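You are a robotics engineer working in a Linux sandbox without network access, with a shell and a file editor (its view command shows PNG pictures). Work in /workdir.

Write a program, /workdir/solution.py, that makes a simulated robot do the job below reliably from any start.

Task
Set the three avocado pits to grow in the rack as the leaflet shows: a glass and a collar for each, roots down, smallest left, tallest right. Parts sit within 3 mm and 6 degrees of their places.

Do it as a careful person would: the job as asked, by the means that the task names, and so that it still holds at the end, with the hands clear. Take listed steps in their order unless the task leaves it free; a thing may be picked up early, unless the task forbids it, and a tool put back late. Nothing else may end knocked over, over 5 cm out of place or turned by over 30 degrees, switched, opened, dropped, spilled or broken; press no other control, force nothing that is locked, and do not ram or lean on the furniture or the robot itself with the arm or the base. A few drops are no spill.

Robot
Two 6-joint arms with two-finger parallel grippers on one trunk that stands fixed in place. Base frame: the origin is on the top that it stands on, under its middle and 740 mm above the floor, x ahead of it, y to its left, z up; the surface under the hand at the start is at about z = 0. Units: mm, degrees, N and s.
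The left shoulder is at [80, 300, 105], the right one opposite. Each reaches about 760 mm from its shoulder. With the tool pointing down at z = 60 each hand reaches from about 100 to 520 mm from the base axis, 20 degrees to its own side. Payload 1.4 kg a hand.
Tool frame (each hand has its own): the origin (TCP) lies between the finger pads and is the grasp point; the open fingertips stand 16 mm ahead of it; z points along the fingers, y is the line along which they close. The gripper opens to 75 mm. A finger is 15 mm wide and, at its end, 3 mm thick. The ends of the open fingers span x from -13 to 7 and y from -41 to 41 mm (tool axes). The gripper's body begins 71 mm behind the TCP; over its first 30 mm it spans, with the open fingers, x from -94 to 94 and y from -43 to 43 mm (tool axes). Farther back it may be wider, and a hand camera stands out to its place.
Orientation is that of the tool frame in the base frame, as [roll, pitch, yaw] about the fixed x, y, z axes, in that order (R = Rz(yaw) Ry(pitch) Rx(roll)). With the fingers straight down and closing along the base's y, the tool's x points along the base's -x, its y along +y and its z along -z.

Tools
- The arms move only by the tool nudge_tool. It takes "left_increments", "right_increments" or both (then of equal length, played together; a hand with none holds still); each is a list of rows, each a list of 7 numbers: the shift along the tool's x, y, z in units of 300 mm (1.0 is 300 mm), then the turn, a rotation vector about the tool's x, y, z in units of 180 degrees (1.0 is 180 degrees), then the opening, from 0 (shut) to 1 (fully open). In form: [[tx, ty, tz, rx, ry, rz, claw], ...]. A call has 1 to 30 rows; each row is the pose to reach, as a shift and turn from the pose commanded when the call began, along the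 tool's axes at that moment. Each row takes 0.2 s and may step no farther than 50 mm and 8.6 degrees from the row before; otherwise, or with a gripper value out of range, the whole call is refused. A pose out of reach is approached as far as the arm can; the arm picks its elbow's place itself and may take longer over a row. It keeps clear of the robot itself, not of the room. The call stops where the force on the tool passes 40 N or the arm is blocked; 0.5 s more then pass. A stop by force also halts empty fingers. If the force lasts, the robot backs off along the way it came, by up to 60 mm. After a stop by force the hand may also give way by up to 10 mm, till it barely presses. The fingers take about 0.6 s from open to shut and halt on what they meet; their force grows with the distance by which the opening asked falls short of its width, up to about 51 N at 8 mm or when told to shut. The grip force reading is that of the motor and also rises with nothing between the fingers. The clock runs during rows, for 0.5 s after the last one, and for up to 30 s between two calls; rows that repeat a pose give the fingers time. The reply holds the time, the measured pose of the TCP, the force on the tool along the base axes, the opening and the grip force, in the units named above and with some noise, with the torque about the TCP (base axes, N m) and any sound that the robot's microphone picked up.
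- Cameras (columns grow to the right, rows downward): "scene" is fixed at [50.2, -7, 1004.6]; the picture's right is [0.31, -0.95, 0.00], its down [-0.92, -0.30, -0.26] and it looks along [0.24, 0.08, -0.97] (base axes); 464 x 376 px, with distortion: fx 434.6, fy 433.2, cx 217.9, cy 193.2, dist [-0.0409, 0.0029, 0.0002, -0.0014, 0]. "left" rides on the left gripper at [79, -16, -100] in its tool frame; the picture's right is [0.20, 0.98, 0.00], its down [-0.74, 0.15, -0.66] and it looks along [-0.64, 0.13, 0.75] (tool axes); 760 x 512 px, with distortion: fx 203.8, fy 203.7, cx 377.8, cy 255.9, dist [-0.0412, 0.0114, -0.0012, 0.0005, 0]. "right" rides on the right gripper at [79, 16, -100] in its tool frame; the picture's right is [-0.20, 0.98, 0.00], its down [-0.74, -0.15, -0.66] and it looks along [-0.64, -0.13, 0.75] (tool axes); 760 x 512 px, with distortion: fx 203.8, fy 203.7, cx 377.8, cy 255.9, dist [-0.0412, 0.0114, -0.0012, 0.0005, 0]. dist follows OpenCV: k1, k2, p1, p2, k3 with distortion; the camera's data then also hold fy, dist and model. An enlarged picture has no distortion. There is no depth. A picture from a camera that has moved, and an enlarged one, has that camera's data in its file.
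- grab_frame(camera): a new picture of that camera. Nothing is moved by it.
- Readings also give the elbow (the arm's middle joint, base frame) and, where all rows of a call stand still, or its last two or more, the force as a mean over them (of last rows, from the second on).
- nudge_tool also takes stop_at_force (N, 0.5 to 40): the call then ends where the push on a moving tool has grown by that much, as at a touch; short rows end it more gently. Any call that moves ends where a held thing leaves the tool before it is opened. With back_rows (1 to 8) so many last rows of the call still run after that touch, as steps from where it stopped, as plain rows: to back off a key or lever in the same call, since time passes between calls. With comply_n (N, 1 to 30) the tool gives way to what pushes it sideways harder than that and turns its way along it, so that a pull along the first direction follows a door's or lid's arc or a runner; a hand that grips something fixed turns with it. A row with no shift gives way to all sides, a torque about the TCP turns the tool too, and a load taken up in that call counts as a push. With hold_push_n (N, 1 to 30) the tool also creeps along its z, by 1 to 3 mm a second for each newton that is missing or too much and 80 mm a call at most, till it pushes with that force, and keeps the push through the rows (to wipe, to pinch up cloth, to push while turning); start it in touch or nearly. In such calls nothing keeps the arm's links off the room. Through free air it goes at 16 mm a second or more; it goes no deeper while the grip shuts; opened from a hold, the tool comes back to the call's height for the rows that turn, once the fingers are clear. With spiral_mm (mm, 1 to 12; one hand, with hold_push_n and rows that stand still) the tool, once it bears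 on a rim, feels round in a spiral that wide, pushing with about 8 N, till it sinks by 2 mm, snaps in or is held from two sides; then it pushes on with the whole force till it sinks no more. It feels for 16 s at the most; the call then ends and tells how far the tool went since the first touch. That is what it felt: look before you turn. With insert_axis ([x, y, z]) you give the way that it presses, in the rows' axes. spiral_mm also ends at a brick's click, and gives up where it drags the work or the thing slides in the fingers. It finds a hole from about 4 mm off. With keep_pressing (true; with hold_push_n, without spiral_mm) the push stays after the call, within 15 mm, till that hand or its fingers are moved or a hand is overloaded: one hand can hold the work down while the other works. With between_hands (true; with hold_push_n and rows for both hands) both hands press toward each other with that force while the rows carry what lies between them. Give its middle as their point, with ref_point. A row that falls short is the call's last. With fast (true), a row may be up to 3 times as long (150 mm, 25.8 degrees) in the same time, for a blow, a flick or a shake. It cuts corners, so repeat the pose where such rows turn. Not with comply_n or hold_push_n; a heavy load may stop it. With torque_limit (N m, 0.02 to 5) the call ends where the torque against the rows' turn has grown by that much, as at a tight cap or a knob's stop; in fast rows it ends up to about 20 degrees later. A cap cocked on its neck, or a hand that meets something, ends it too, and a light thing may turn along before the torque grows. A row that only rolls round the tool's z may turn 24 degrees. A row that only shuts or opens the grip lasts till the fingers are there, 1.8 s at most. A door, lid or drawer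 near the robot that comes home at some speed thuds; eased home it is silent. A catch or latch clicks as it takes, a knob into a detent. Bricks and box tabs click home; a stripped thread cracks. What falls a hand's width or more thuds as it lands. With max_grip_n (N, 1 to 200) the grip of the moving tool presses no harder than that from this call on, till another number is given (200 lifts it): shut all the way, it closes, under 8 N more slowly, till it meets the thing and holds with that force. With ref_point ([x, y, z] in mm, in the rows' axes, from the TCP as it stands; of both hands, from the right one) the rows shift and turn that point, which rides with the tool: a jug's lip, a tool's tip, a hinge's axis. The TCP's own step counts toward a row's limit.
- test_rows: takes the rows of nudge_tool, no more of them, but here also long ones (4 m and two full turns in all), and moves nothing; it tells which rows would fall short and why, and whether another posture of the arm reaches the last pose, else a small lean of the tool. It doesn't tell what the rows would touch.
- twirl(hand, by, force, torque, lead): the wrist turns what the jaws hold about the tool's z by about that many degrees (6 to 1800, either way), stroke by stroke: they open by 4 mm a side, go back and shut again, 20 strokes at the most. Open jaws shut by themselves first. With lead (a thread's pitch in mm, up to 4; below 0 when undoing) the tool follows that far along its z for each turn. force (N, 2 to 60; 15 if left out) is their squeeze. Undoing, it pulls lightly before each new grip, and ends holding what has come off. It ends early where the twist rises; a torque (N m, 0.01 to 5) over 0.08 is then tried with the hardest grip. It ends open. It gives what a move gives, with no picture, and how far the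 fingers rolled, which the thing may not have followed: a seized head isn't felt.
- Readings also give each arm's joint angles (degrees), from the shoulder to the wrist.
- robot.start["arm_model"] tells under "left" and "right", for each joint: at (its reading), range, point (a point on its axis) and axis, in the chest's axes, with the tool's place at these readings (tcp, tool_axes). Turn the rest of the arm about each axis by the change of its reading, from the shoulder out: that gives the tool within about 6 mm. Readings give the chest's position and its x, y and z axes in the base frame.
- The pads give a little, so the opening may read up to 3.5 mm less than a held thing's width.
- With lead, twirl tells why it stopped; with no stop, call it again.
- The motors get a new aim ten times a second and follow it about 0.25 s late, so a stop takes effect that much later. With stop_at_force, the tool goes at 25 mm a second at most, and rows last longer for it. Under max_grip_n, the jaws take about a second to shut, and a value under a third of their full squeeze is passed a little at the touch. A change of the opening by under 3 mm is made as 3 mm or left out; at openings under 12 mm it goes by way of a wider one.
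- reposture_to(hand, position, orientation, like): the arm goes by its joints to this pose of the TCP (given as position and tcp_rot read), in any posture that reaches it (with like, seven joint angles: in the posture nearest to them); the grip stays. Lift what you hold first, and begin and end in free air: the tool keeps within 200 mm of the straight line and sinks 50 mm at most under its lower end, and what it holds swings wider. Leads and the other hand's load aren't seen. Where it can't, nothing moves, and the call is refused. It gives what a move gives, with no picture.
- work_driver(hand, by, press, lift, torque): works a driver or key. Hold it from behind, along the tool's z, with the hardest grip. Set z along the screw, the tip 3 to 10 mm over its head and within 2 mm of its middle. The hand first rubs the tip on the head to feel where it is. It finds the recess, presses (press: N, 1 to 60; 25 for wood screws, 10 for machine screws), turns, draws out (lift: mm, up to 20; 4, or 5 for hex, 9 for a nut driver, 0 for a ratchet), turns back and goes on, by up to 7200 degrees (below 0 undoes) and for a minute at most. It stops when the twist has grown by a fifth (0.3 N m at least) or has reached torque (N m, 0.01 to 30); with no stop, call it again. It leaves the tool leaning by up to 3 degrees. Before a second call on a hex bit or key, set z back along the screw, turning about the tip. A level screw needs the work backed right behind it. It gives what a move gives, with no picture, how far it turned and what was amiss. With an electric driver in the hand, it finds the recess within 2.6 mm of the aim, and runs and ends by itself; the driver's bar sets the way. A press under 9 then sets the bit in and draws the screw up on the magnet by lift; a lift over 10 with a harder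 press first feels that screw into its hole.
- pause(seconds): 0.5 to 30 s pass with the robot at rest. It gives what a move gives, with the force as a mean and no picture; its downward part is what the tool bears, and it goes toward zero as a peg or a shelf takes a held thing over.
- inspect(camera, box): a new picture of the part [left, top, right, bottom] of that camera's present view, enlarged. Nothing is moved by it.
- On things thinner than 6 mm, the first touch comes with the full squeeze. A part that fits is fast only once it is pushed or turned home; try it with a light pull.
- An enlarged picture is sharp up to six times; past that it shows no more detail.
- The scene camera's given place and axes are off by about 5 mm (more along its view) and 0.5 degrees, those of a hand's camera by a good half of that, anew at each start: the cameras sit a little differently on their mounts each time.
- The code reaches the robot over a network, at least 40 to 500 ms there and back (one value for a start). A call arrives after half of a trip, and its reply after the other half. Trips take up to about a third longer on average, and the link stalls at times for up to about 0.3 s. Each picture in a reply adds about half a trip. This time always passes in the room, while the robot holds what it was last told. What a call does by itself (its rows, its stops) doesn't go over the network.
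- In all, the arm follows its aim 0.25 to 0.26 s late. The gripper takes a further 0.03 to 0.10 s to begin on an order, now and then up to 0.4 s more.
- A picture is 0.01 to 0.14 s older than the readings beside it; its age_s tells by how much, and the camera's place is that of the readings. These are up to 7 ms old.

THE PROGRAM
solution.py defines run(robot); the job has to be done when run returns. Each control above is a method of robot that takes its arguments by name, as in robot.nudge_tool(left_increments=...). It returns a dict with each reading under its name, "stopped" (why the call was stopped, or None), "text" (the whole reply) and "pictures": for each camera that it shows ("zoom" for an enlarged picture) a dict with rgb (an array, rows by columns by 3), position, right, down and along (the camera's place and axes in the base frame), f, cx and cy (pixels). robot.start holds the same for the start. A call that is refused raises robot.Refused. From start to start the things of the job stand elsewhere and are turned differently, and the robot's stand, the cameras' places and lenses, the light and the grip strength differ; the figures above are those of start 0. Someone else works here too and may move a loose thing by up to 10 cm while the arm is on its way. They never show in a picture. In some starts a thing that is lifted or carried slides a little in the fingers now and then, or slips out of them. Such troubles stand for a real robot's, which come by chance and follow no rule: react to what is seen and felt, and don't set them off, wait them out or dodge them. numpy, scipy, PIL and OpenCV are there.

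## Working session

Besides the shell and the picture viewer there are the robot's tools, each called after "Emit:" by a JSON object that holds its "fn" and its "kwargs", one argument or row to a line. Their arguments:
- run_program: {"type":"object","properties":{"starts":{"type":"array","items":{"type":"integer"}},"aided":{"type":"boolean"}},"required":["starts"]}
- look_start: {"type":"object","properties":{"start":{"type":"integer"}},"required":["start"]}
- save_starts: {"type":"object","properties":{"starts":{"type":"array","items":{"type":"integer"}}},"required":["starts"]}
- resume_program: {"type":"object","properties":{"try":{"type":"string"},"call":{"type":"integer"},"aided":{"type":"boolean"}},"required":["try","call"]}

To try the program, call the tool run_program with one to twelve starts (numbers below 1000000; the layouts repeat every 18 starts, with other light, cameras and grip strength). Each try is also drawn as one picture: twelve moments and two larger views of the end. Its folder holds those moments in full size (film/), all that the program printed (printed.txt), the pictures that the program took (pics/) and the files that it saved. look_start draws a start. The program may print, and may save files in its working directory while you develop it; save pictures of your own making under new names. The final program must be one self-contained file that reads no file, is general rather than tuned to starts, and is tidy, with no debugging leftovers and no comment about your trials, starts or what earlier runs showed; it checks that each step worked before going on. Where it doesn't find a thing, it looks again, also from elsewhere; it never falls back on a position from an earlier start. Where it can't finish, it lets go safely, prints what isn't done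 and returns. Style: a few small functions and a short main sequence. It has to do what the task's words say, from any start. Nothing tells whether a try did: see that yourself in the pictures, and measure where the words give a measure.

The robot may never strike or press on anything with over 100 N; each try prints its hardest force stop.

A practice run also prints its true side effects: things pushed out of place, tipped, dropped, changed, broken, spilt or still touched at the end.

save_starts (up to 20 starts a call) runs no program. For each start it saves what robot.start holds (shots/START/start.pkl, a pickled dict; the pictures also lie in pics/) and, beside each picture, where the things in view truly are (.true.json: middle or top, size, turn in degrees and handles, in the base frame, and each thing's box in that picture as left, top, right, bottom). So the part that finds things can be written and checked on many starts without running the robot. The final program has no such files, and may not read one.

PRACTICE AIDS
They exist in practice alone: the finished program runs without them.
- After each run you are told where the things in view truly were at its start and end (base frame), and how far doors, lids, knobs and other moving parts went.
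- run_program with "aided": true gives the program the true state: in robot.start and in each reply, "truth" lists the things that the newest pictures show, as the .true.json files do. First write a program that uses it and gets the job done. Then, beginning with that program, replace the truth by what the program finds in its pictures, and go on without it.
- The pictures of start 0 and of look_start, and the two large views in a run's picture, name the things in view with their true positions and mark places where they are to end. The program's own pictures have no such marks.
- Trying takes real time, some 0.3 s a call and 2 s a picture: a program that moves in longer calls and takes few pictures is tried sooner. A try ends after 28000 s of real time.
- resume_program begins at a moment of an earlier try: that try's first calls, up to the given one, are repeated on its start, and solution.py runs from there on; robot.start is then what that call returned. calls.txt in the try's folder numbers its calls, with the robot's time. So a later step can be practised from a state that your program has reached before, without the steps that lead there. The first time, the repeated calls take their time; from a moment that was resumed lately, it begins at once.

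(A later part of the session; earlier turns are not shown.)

Emit:
{"fn": "run_program", "kwargs": {
  "starts": [11097,12106,13115,14124,15133,16142,17151,18160,19169],
  "aided": false
}}

```text
start 11097: the program ran to its end; ended at 682 s after 570 calls; force stops 0; side effects: none; picture: runs/036_start11097/film.png
truly, at the start (base frame, mm): sprouting rack middle [326.0, 14.0, 41.0], turned -80.0 degrees; tall glass middle [397.0, 231.0, 45.0], turned -87.0 degrees; pit collar middle [116.0, 136.0, 12.0], turned 66.0 degrees; tall glass middle [481.0, 94.0, 45.0], turned 119.0 degrees; pit collar middle [228.0, 297.0, 12.0], turned -95.0 degrees; tall glass middle [476.0, 245.0, 45.0], turned 86.0 degrees; pit collar middle [314.0, 246.0, 12.0], turned -57.0 degrees; split avocado pit middle [354.0, -187.0, 17.0], turned 12.0 degrees; budding avocado pit middle [267.0, -197.0, 17.0], turned 2.0 degrees; leafy avocado pit middle [470.0, -242.0, 17.0], turned 64.0 degrees; cup lid middle [432.0, 420.0, 11.0], turned -90.0 degrees; red cup middle [342.0, 424.0, 23.0], turned -90.0 degrees; cup lid middle [252.0, 416.0, 11.0], turned -90.0 degrees; purple cup middle [432.0, 513.0, 23.0], turned -90.0 degrees; white cup middle [342.0, 513.0, 23.0], turned -90.0 degrees; cup lid middle [252.0, 509.0, 11.0], turned -90.0 degrees
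truly, at the end (base frame, mm): sprouting rack middle [326.0, 14.0, 41.0], turned -80.0 degrees; tall glass middle [313.0, 90.0, 65.0], turned -143.0 degrees; pit collar middle [327.0, 14.0, 113.0], turned 128.0 degrees; tall glass middle [340.0, -62.0, 65.0], turned 105.0 degrees; pit collar middle [340.0, -62.0, 113.0], turned -127.0 degrees; tall glass middle [327.0, 14.0, 65.0], turned 31.0 degrees; pit collar middle [313.0, 91.0, 113.0], turned -58.0 degrees; split avocado pit middle [313.0, 91.0, 120.0], turned 71.0 degrees; budding avocado pit middle [327.0, 14.0, 123.0], turned 70.0 degrees; leafy avocado pit middle [340.0, -62.0, 141.0], turned 60.0 degrees; cup lid middle [252.0, 416.0, 11.0], turned -90.0 degrees; red cup middle [342.0, 424.0, 23.0], turned -90.0 degrees; cup lid middle [432.0, 420.0, 11.0], turned -90.0 degrees
Setback: the left arm fell short: stopped in row 5 (left hand): the held thing left the tool; the commanded pose is now the measured one.
Setback: the left arm fell short: stopped in row 5 (left hand): the held thing left the tool; the commanded pose is now the measured one.
Setback: the left arm fell short: stopped in row 6 (left hand): the held thing left the tool; the commanded pose is now the measured one.
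All parts are in place.

start 12106: the program ran to its end; ended at 529 s after 474 calls; force stops 0; side effects: none; picture: runs/036_start12106/film.png
truly, at the start (base frame, mm): sprouting rack middle [289.0, 98.0, 41.0], turned -169.0 degrees; tall glass middle [390.0, 235.0, 45.0], turned -58.0 degrees; pit collar middle [232.0, 244.0, 12.0], turned -132.0 degrees; tall glass middle [473.0, 149.0, 45.0], turned -152.0 degrees; pit collar middle [208.0, 331.0, 12.0], turned 93.0 degrees; tall glass middle [472.0, 215.0, 45.0], turned 90.0 degrees; pit collar middle [317.0, 263.0, 12.0], turned -91.0 degrees; split avocado pit middle [214.0, -225.0, 17.0], turned 8.0 degrees; budding avocado pit middle [131.0, -87.0, 17.0], turned -5.0 degrees; leafy avocado pit middle [423.0, -112.0, 17.0], turned 56.0 degrees; red cup middle [342.0, 424.0, 23.0], turned -90.0 degrees; cup lid middle [432.0, 420.0, 11.0], turned -90.0 degrees; cup lid middle [252.0, 416.0, 11.0], turned -90.0 degrees; purple cup middle [432.0, 513.0, 23.0], turned -90.0 degrees; white cup middle [342.0, 513.0, 23.0], turned -90.0 degrees; cup lid middle [252.0, 509.0, 11.0], turned -90.0 degrees
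truly, at the end (base frame, mm): sprouting rack middle [289.0, 98.0, 41.0], turned -169.0 degrees; tall glass middle [366.0, 114.0, 65.0], turned -63.0 degrees; pit collar middle [290.0, 99.0, 113.0], turned -92.0 degrees; tall glass middle [213.0, 83.0, 65.0], turned 151.0 degrees; pit collar middle [214.0, 83.0, 113.0], turned -5.0 degrees; tall glass middle [289.0, 99.0, 65.0], turned 99.0 degrees; pit collar middle [366.0, 113.0, 113.0], turned -148.0 degrees; split avocado pit middle [366.0, 113.0, 120.0], turned 90.0 degrees; budding avocado pit middle [290.0, 99.0, 123.0], turned 127.0 degrees; leafy avocado pit middle [214.0, 83.0, 141.0], turned 100.0 degrees; cup lid middle [252.0, 416.0, 11.0], turned -90.0 degrees; red cup middle [342.0, 424.0, 23.0], turned -90.0 degrees; cup lid middle [432.0, 420.0, 11.0], turned -90.0 degrees; cup lid middle [252.0, 509.0, 11.0], turned -90.0 degrees; pit nursery leaflet middle [621.0, 57.0, 133.0], turned -93.0 degrees; white cup middle [342.0, 513.0, 23.0], turned -90.0 degrees
All parts are in place.

start 13115: the program ran to its end; ended at 822 s after 570 calls; force stops 0; side effects: none; picture: runs/036_start13115/film.png
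truly, at the start (base frame, mm): sprouting rack middle [257.0, 57.0, 41.0], turned -159.0 degrees; tall glass middle [303.0, 250.0, 45.0], turned -152.0 degrees; pit collar middle [153.0, 226.0, 12.0], turned 162.0 degrees; tall glass middle [400.0, 194.0, 45.0], turned -89.0 degrees; pit collar middle [219.0, 324.0, 12.0], turned 175.0 degrees; tall glass middle [493.0, 296.0, 45.0], turned 125.0 degrees; pit collar middle [386.0, 308.0, 12.0], turned -15.0 degrees; split avocado pit middle [261.0, -241.0, 17.0], turned 14.0 degrees; budding avocado pit middle [148.0, -199.0, 17.0], turned 43.0 degrees; leafy avocado pit middle [449.0, -109.0, 17.0], turned 39.0 degrees; red cup middle [342.0, 424.0, 23.0], turned -90.0 degrees; cup lid middle [432.0, 420.0, 11.0], turned -90.0 degrees; cup lid middle [252.0, 416.0, 11.0], turned -90.0 degrees; purple cup middle [432.0, 513.0, 23.0], turned -90.0 degrees; white cup middle [342.0, 513.0, 23.0], turned -90.0 degrees; cup lid middle [252.0, 509.0, 11.0], turned -90.0 degrees
truly, at the end (base frame, mm): sprouting rack middle [257.0, 57.0, 41.0], turned -159.0 degrees; tall glass middle [257.0, 57.0, 65.0], turned 178.0 degrees; pit collar middle [185.0, 28.0, 113.0], turned -7.0 degrees; tall glass middle [185.0, 28.0, 65.0], turned -150.0 degrees; pit collar middle [258.0, 58.0, 113.0], turned -163.0 degrees; tall glass middle [331.0, 86.0, 65.0], turned 78.0 degrees; pit collar middle [330.0, 86.0, 113.0], turned -76.0 degrees; split avocado pit middle [330.0, 86.0, 120.0], turned 81.0 degrees; budding avocado pit middle [258.0, 58.0, 123.0], turned 102.0 degrees; leafy avocado pit middle [184.0, 27.0, 141.0], turned 66.0 degrees; cup lid middle [252.0, 416.0, 11.0], turned -90.0 degrees; red cup middle [342.0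, 424.0, 23.0], turned -90.0 degrees; cup lid middle [432.0, 420.0, 11.0], turned -90.0 degrees; cup lid middle [252.0, 509.0, 11.0], turned -90.0 degrees; white cup middle [342.0, 513.0, 23.0], turned -90.0 degrees; purple cup middle [432.0, 513.0, 23.0], turned -90.0 degrees
Setback: the left arm fell short: stopped in row 5 (left hand): the held thing left the tool; the commanded pose is now the measured one.
All parts are in place.

start 14124: the program ran to its end; ended at 1468 s after 1089 calls; force stops 0; side effects: nursery collar1 on the floor; nursery glass0 broken; picture: runs/036_start14124/film.png
truly, at the start (base frame, mm): sprouting rack middle [328.0, 22.0, 41.0], turned 163.0 degrees; tall glass middle [366.0, 198.0, 45.0], turned 25.0 degrees; pit collar middle [127.0, 140.0, 12.0], turned -133.0 degrees; tall glass middle [437.0, 231.0, 45.0], turned 46.0 degrees; pit collar middle [221.0, 184.0, 12.0], turned -17.0 degrees; tall glass middle [493.0, 338.0, 45.0], turned -104.0 degrees; pit collar middle [314.0, 331.0, 12.0], turned -112.0 degrees; split avocado pit middle [342.0, -154.0, 17.0], turned 49.0 degrees; budding avocado pit middle [172.0, -146.0, 17.0], turned 22.0 degrees; leafy avocado pit middle [423.0, -241.0, 17.0], turned 51.0 degrees; red cup middle [342.0, 424.0, 23.0], turned -90.0 degrees; cup lid middle [432.0, 420.0, 11.0], turned -90.0 degrees; cup lid middle [252.0, 416.0, 11.0], turned -90.0 degrees; purple cup middle [432.0, 513.0, 23.0], turned -90.0 degrees; white cup middle [342.0, 513.0, 23.0], turned -90.0 degrees; cup lid middle [252.0, 509.0, 11.0], turned -90.0 degrees
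truly, at the end (base frame, mm): sprouting rack middle [326.0, 20.0, 41.0], turned 165.0 degrees; tall glass middle [-8653.0, 1754.0, -60695.0], turned -39.0 degrees; pit collar middle [251.0, 42.0, 113.0], turned -145.0 degrees; tall glass middle [251.0, 41.0, 65.0], turned 80.0 degrees; tall glass middle [401.0, -2.0, 65.0], turned -165.0 degrees; pit collar middle [401.0, -2.0, 113.0], turned 121.0 degrees; split avocado pit middle [402.0, -1.0, 120.0], turned 73.0 degrees; budding avocado pit middle [172.0, -146.0, 17.0], turned 22.0 degrees; leafy avocado pit middle [423.0, -241.0, 17.0], turned 51.0 degrees
Setback: the glass doesn't go in.
Setback: the glass isn't in the fingers.
Setback: the collar isn't where it was.
Setback: the collar isn't to be seen.
Setback: the collar isn't to be seen.
Setback: the collar isn't to be seen.
Setback: the collar isn't to be seen.
Setback: the collar isn't to be seen.
Setback: the collar isn't to be seen.
Setback: the collar isn't to be seen.
Not in place: collar, budding pit, leafy pit

start 15133: the program ran to its end; ended at 487 s after 433 calls; force stops 0; side effects: none; picture: runs/036_start15133/film.png
truly, at the start (base frame, mm): sprouting rack middle [381.0, -18.0, 41.0], turned -1.0 degrees; tall glass middle [202.0, 36.0, 45.0], turned 81.0 degrees; pit collar middle [135.0, 193.0, 12.0], turned -102.0 degrees; tall glass middle [301.0, 107.0, 45.0], turned 134.0 degrees; pit collar middle [261.0, 266.0, 12.0], turned -168.0 degrees; tall glass middle [433.0, 150.0, 45.0], turned 102.0 degrees; pit collar middle [259.0, 189.0, 12.0], turned -94.0 degrees; split avocado pit middle [337.0, -226.0, 17.0], turned 28.0 degrees; budding avocado pit middle [231.0, -217.0, 17.0], turned 39.0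 degrees; leafy avocado pit middle [439.0, -182.0, 17.0], turned 61.0 degrees; red cup middle [342.0, 424.0, 23.0], turned -90.0 degrees; cup lid middle [432.0, 420.0, 11.0], turned -90.0 degrees; cup lid middle [252.0, 416.0, 11.0], turned -90.0 degrees; purple cup middle [432.0, 513.0, 23.0], turned -90.0 degrees; white cup middle [342.0, 513.0, 23.0], turned -90.0 degrees; cup lid middle [252.0, 509.0, 11.0], turned -90.0 degrees
truly, at the end (base frame, mm): sprouting rack middle [381.0, -18.0, 41.0], turned -1.0 degrees; tall glass middle [459.0, -19.0, 65.0], turned 10.0 degrees; pit collar middle [459.0, -19.0, 113.0], turned 158.0 degrees; tall glass middle [381.0, -17.0, 65.0], turned 168.0 degrees; pit collar middle [381.0, -18.0, 113.0], turned 100.0 degrees; tall glass middle [303.0, -16.0, 65.0], turned 72.0 degrees; pit collar middle [303.0, -16.0, 113.0], turned -65.0 degrees; split avocado pit middle [304.0, -16.0, 120.0], turned 79.0 degrees; budding avocado pit middle [381.0, -18.0, 123.0], turned 69.0 degrees; leafy avocado pit middle [459.0, -19.0, 141.0], turned 59.0 degrees; red cup middle [342.0, 424.0, 23.0], turned -90.0 degrees; cup lid middle [432.0, 420.0, 11.0], turned -90.0 degrees; pit nursery leaflet middle [640.0, 31.0, 133.0], turned -91.0 degrees; white cup middle [342.0, 513.0, 23.0], turned -90.0 degrees; cup lid middle [252.0, 509.0, 11.0], turned -90.0 degrees
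All parts are in place.

start 16142: the program ran to its end; ended at 609 s after 509 calls; force stops 0; side effects: none; picture: runs/036_start16142/film.png
truly, at the start (base frame, mm): sprouting rack middle [289.0, 7.0, 41.0], turned -78.0 degrees; tall glass middle [346.0, 203.0, 45.0], turned -74.0 degrees; pit collar middle [98.0, 117.0, 12.0], turned 80.0 degrees; tall glass middle [435.0, 110.0, 45.0], turned -166.0 degrees; pit collar middle [247.0, 261.0, 12.0], turned -115.0 degrees; tall glass middle [444.0, 255.0, 45.0], turned -83.0 degrees; pit collar middle [362.0, 309.0, 12.0], turned -89.0 degrees; split avocado pit middle [289.0, -218.0, 17.0], turned 48.0 degrees; budding avocado pit middle [129.0, -152.0, 17.0], turned -3.0 degrees; leafy avocado pit middle [418.0, -188.0, 17.0], turned 39.0 degrees; red cup middle [342.0, 424.0, 23.0], turned -90.0 degrees; cup lid middle [432.0, 420.0, 11.0], turned -90.0 degrees; cup lid middle [252.0, 416.0, 11.0], turned -90.0 degrees; purple cup middle [432.0, 513.0, 23.0], turned -90.0 degrees; white cup middle [342.0, 513.0, 23.0], turned -90.0 degrees; cup lid middle [252.0, 509.0, 11.0], turned -90.0 degrees
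truly, at the end (base frame, mm): sprouting rack middle [289.0, 7.0, 41.0], turned -78.0 degrees; tall glass middle [273.0, 84.0, 65.0], turned -92.0 degrees; pit collar middle [305.0, -70.0, 113.0], turned 13.0 degrees; tall glass middle [288.0, 7.0, 65.0], turned 168.0 degrees; pit collar middle [288.0, 7.0, 113.0], turned -114.0 degrees; tall glass middle [305.0, -69.0, 65.0], turned -139.0 degrees; pit collar middle [273.0, 83.0, 113.0], turned 165.0 degrees; split avocado pit middle [273.0, 83.0, 120.0], turned 42.0 degrees; budding avocado pit middle [289.0, 7.0, 123.0], turned 97.0 degrees; leafy avocado pit middle [305.0, -70.0, 141.0], turned 62.0 degrees; cup lid middle [252.0, 416.0, 11.0], turned -90.0 degrees; red cup middle [342.0, 424.0, 23.0], turned -90.0 degrees; pit nursery leaflet middle [587.0, -39.0, 133.0], turned -93.0 degrees; cup lid middle [252.0, 509.0, 11.0], turned -90.0 degrees
Setback: the left arm fell short: stopped in row 6 (left hand): the held thing left the tool; the commanded pose is now the measured one.
All parts are in place.

start 17151: the program ran to its end; ended at 504 s after 423 calls; force stops 0; side effects: none; picture: runs/036_start17151/film.png
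truly, at the start (base frame, mm): sprouting rack middle [321.0, -70.0, 41.0], turned 6.0 degrees; tall glass middle [330.0, 120.0, 45.0], turned 52.0 degrees; pit collar middle [220.0, 56.0, 12.0], turned 7.0 degrees; tall glass middle [456.0, 148.0, 45.0], turned 133.0 degrees; pit collar middle [213.0, 161.0, 12.0], turned -116.0 degrees; tall glass middle [371.0, 191.0, 45.0], turned -81.0 degrees; pit collar middle [298.0, 222.0, 12.0], turned 12.0 degrees; split avocado pit middle [366.0, -255.0, 17.0], turned 27.0 degrees; budding avocado pit middle [231.0, -348.0, 17.0], turned 49.0 degrees; leafy avocado pit middle [454.0, -269.0, 17.0], turned 37.0 degrees; red cup middle [342.0, 324.0, 23.0], turned -90.0 degrees; cup lid middle [432.0, 320.0, 11.0], turned -90.0 degrees; purple cup middle [432.0, 413.0, 23.0], turned -90.0 degrees; white cup middle [342.0, 413.0, 23.0], turned -90.0 degrees; cup lid middle [252.0, 316.0, 11.0], turned -90.0 degrees; cup lid middle [252.0, 409.0, 11.0], turned -90.0 degrees
truly, at the end (base frame, mm): sprouting rack middle [321.0, -70.0, 41.0], turned 6.0 degrees; tall glass middle [321.0, -70.0, 65.0], turned 28.0 degrees; pit collar middle [320.0, -69.0, 113.0], turned 17.0 degrees; tall glass middle [243.0, -80.0, 65.0], turned 101.0 degrees; pit collar middle [397.0, -61.0, 113.0], turned 155.0 degrees; tall glass middle [398.0, -61.0, 65.0], turned -70.0 degrees; pit collar middle [244.0, -80.0, 113.0], turned 10.0 degrees; split avocado pit middle [244.0, -80.0, 120.0], turned 67.0 degrees; budding avocado pit middle [320.0, -69.0, 123.0], turned 66.0 degrees; leafy avocado pit middle [397.0, -61.0, 141.0], turned 59.0 degrees; cup lid middle [252.0, 316.0, 11.0], turned -90.0 degrees; pit nursery leaflet middle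 [615.0, 10.0, 133.0], turned -94.0 degrees; red cup middle [342.0, 324.0, 23.0], turned -90.0 degrees
All parts are in place.

start 18160: the program ran to its end; ended at 476 s after 423 calls; force stops 0; side effects: none; picture: runs/036_start18160/film.png
truly, at the start (base frame, mm): sprouting rack middle [363.0, -4.0, 41.0], turned 20.0 degrees; tall glass middle [330.0, 236.0, 45.0], turned -100.0 degrees; pit collar middle [259.0, 182.0, 12.0], turned -97.0 degrees; tall glass middle [389.0, 223.0, 45.0], turned -92.0 degrees; pit collar middle [243.0, 331.0, 12.0], turned -140.0 degrees; tall glass middle [486.0, 330.0, 45.0], turned 112.0 degrees; pit collar middle [338.0, 316.0, 12.0], turned -132.0 degrees; split avocado pit middle [335.0, -223.0, 17.0], turned 52.0 degrees; budding avocado pit middle [119.0, -107.0, 17.0], turned 49.0 degrees; leafy avocado pit middle [456.0, -261.0, 17.0], turned 50.0 degrees; red cup middle [342.0, 424.0, 23.0], turned -90.0 degrees; cup lid middle [432.0, 420.0, 11.0], turned -90.0 degrees; cup lid middle [252.0, 416.0, 11.0], turned -90.0 degrees; purple cup middle [432.0, 513.0, 23.0], turned -90.0 degrees; white cup middle [342.0, 513.0, 23.0], turned -90.0 degrees; cup lid middle [252.0, 509.0, 11.0], turned -90.0 degrees
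truly, at the end (base frame, mm): sprouting rack middle [363.0, -4.0, 41.0], turned 20.0 degrees; tall glass middle [363.0, -5.0, 65.0], turned -139.0 degrees; pit collar middle [289.0, -30.0, 113.0], turned -83.0 degrees; tall glass middle [436.0, 22.0, 65.0], turned -90.0 degrees; pit collar middle [436.0, 23.0, 113.0], turned -131.0 degrees; tall glass middle [289.0, -31.0, 65.0], turned 45.0 degrees; pit collar middle [363.0, -5.0, 113.0], turned 165.0 degrees; split avocado pit middle [289.0, -30.0, 120.0], turned 79.0 degrees; budding avocado pit middle [363.0, -5.0, 123.0], turned 90.0 degrees; leafy avocado pit middle [436.0, 23.0, 141.0], turned 69.0 degrees; cup lid middle [252.0, 416.0, 11.0], turned -90.0 degrees; red cup middle [342.0, 424.0, 23.0], turned -90.0 degrees; cup lid middle [432.0, 420.0, 11.0], turned -90.0 degrees; pit nursery leaflet middle [642.0, 42.0, 133.0], turned -90.0 degrees; cup lid middle [252.0, 509.0, 11.0], turned -90.0 degrees; white cup middle [342.0, 513.0, 23.0], turned -90.0 degrees
All parts are in place.

start 19169: the program ran to its end; ended at 1194 s after 875 calls; force stops 0; side effects: nursery glass0 broken; picture: runs/036_start19169/film.png
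truly, at the start (base frame, mm): sprouting rack middle [287.0, -28.0, 41.0], turned -86.0 degrees; tall glass middle [398.0, 63.0, 45.0], turned -11.0 degrees; pit collar middle [140.0, 36.0, 12.0], turned -158.0 degrees; tall glass middle [327.0, 206.0, 45.0], turned 164.0 degrees; pit collar middle [163.0, 178.0, 12.0], turned -65.0 degrees; tall glass middle [418.0, 251.0, 45.0], turned -157.0 degrees; pit collar middle [298.0, 286.0, 12.0], turned -102.0 degrees; split avocado pit middle [249.0, -216.0, 17.0], turned -8.0 degrees; budding avocado pit middle [158.0, -217.0, 17.0], turned -8.0 degrees; leafy avocado pit middle [357.0, -270.0, 17.0], turned 41.0 degrees; cup lid middle [382.0, 370.0, 11.0], turned -90.0 degrees; red cup middle [292.0, 374.0, 23.0], turned -90.0 degrees; purple cup middle [382.0, 463.0, 23.0], turned -90.0 degrees; white cup middle [292.0, 463.0, 23.0], turned -90.0 degrees; cup lid middle [202.0, 366.0, 11.0], turned -90.0 degrees; yellow cup middle [382.0, 552.0, 23.0], turned -90.0 degrees
truly, at the end (base frame, mm): sprouting rack middle [285.0, -34.0, 41.0], turned -88.0 degrees; tall glass middle [-8703.0, 1697.0, -60695.0], turned -27.0 degrees; pit collar middle [285.0, -35.0, 113.0], turned 143.0 degrees; tall glass middle [283.0, 44.0, 65.0], turned 137.0 degrees; pit collar middle [288.0, -112.0, 86.0], turned 31.0 degrees; tall glass middle [285.0, -35.0, 65.0], turned 160.0 degrees; pit collar middle [283.0, 43.0, 113.0], turned -104.0 degrees; split avocado pit middle [283.0, 42.0, 120.0], turned 28.0 degrees; budding avocado pit middle [285.0, -36.0, 123.0], turned -165.0 degrees; leafy avocado pit middle [404.0, -107.0, 17.0], turned 12.0 degrees
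Setback: the budding pit doesn't sit in its place.
Setback: the collar isn't where it was.
Setback: the leafy pit doesn't go in.
Setback: the collar doesn't sit in its place.
Setback: the collar isn't in the fingers.
Setback: the collar isn't in the fingers.
Setback: the collar isn't in the fingers.
Setback: the collar isn't in the fingers.
Setback: the collar isn't in the fingers.
Not in place: collar, leafy pit
```

```bash
cd /workdir; ls src dev; wc -l src/*; ls runs/036_start14124 runs/036_start14124/film; ls runs/036_start14124/pics | wc -l
```

```text
dev:
__pycache__
aided.py
build.py
c1.py
c2.py
c3.py
c4.py
c5.py
c6.py
ct.py
d1.py
d2.py
d3.py
d4.py
d5.py
d6.py
d7.py
d8.py
d9.py
e.py
ed.py
endv.py
ex.py
final_a.py
g1.py
g2.py
g3.py
g4.py
g5.py
g6.py
hooks.py
kin.py
lg.py
mm.sh
mock.py
overview.py
pl.py
poses.pkl
rp.py
sab.py
sab2.py
short.py
sol.py
t1.py
t10.py
t11.py
t12.py
t2.py
t3.py
t4.py
t5.py
t6.py
t7.py
t8.py
t9.py
tile.py
v1.py
v2.py
v3.py
v4.py
v5.py
v6.py
vis0.py
w1.py
x1.py
x1a.py
x2.py
x3.py
x4.py
x5.py
x5a.py
xr.py
yw.py

src:
00_head.py
10_pose.py
20_shape.py
30_arm.py
40_pic.py
50_cell.py
60_look.py
70_find.py
80_job.py
   30 src/00_head.py
   61 src/10_pose.py
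  198 src/20_shape.py
  249 src/30_arm.py
  192 src/40_pic.py
  262 src/50_cell.py
  161 src/60_look.py
  263 src/70_find.py
  395 src/80_job.py
 1811 total
runs/036_start14124:
calls.txt
film
film.png
pics
printed.txt
solution.py

runs/036_start14124/film:
00_0s.png
01_86s.png
02_229s.png
03_464s.png
04_696s.png
05_865s.png
06_1033s.png
07_1142s.png
08_1228s.png
09_1289s.png
10_1384s.png
11_1468s.png
1636
```

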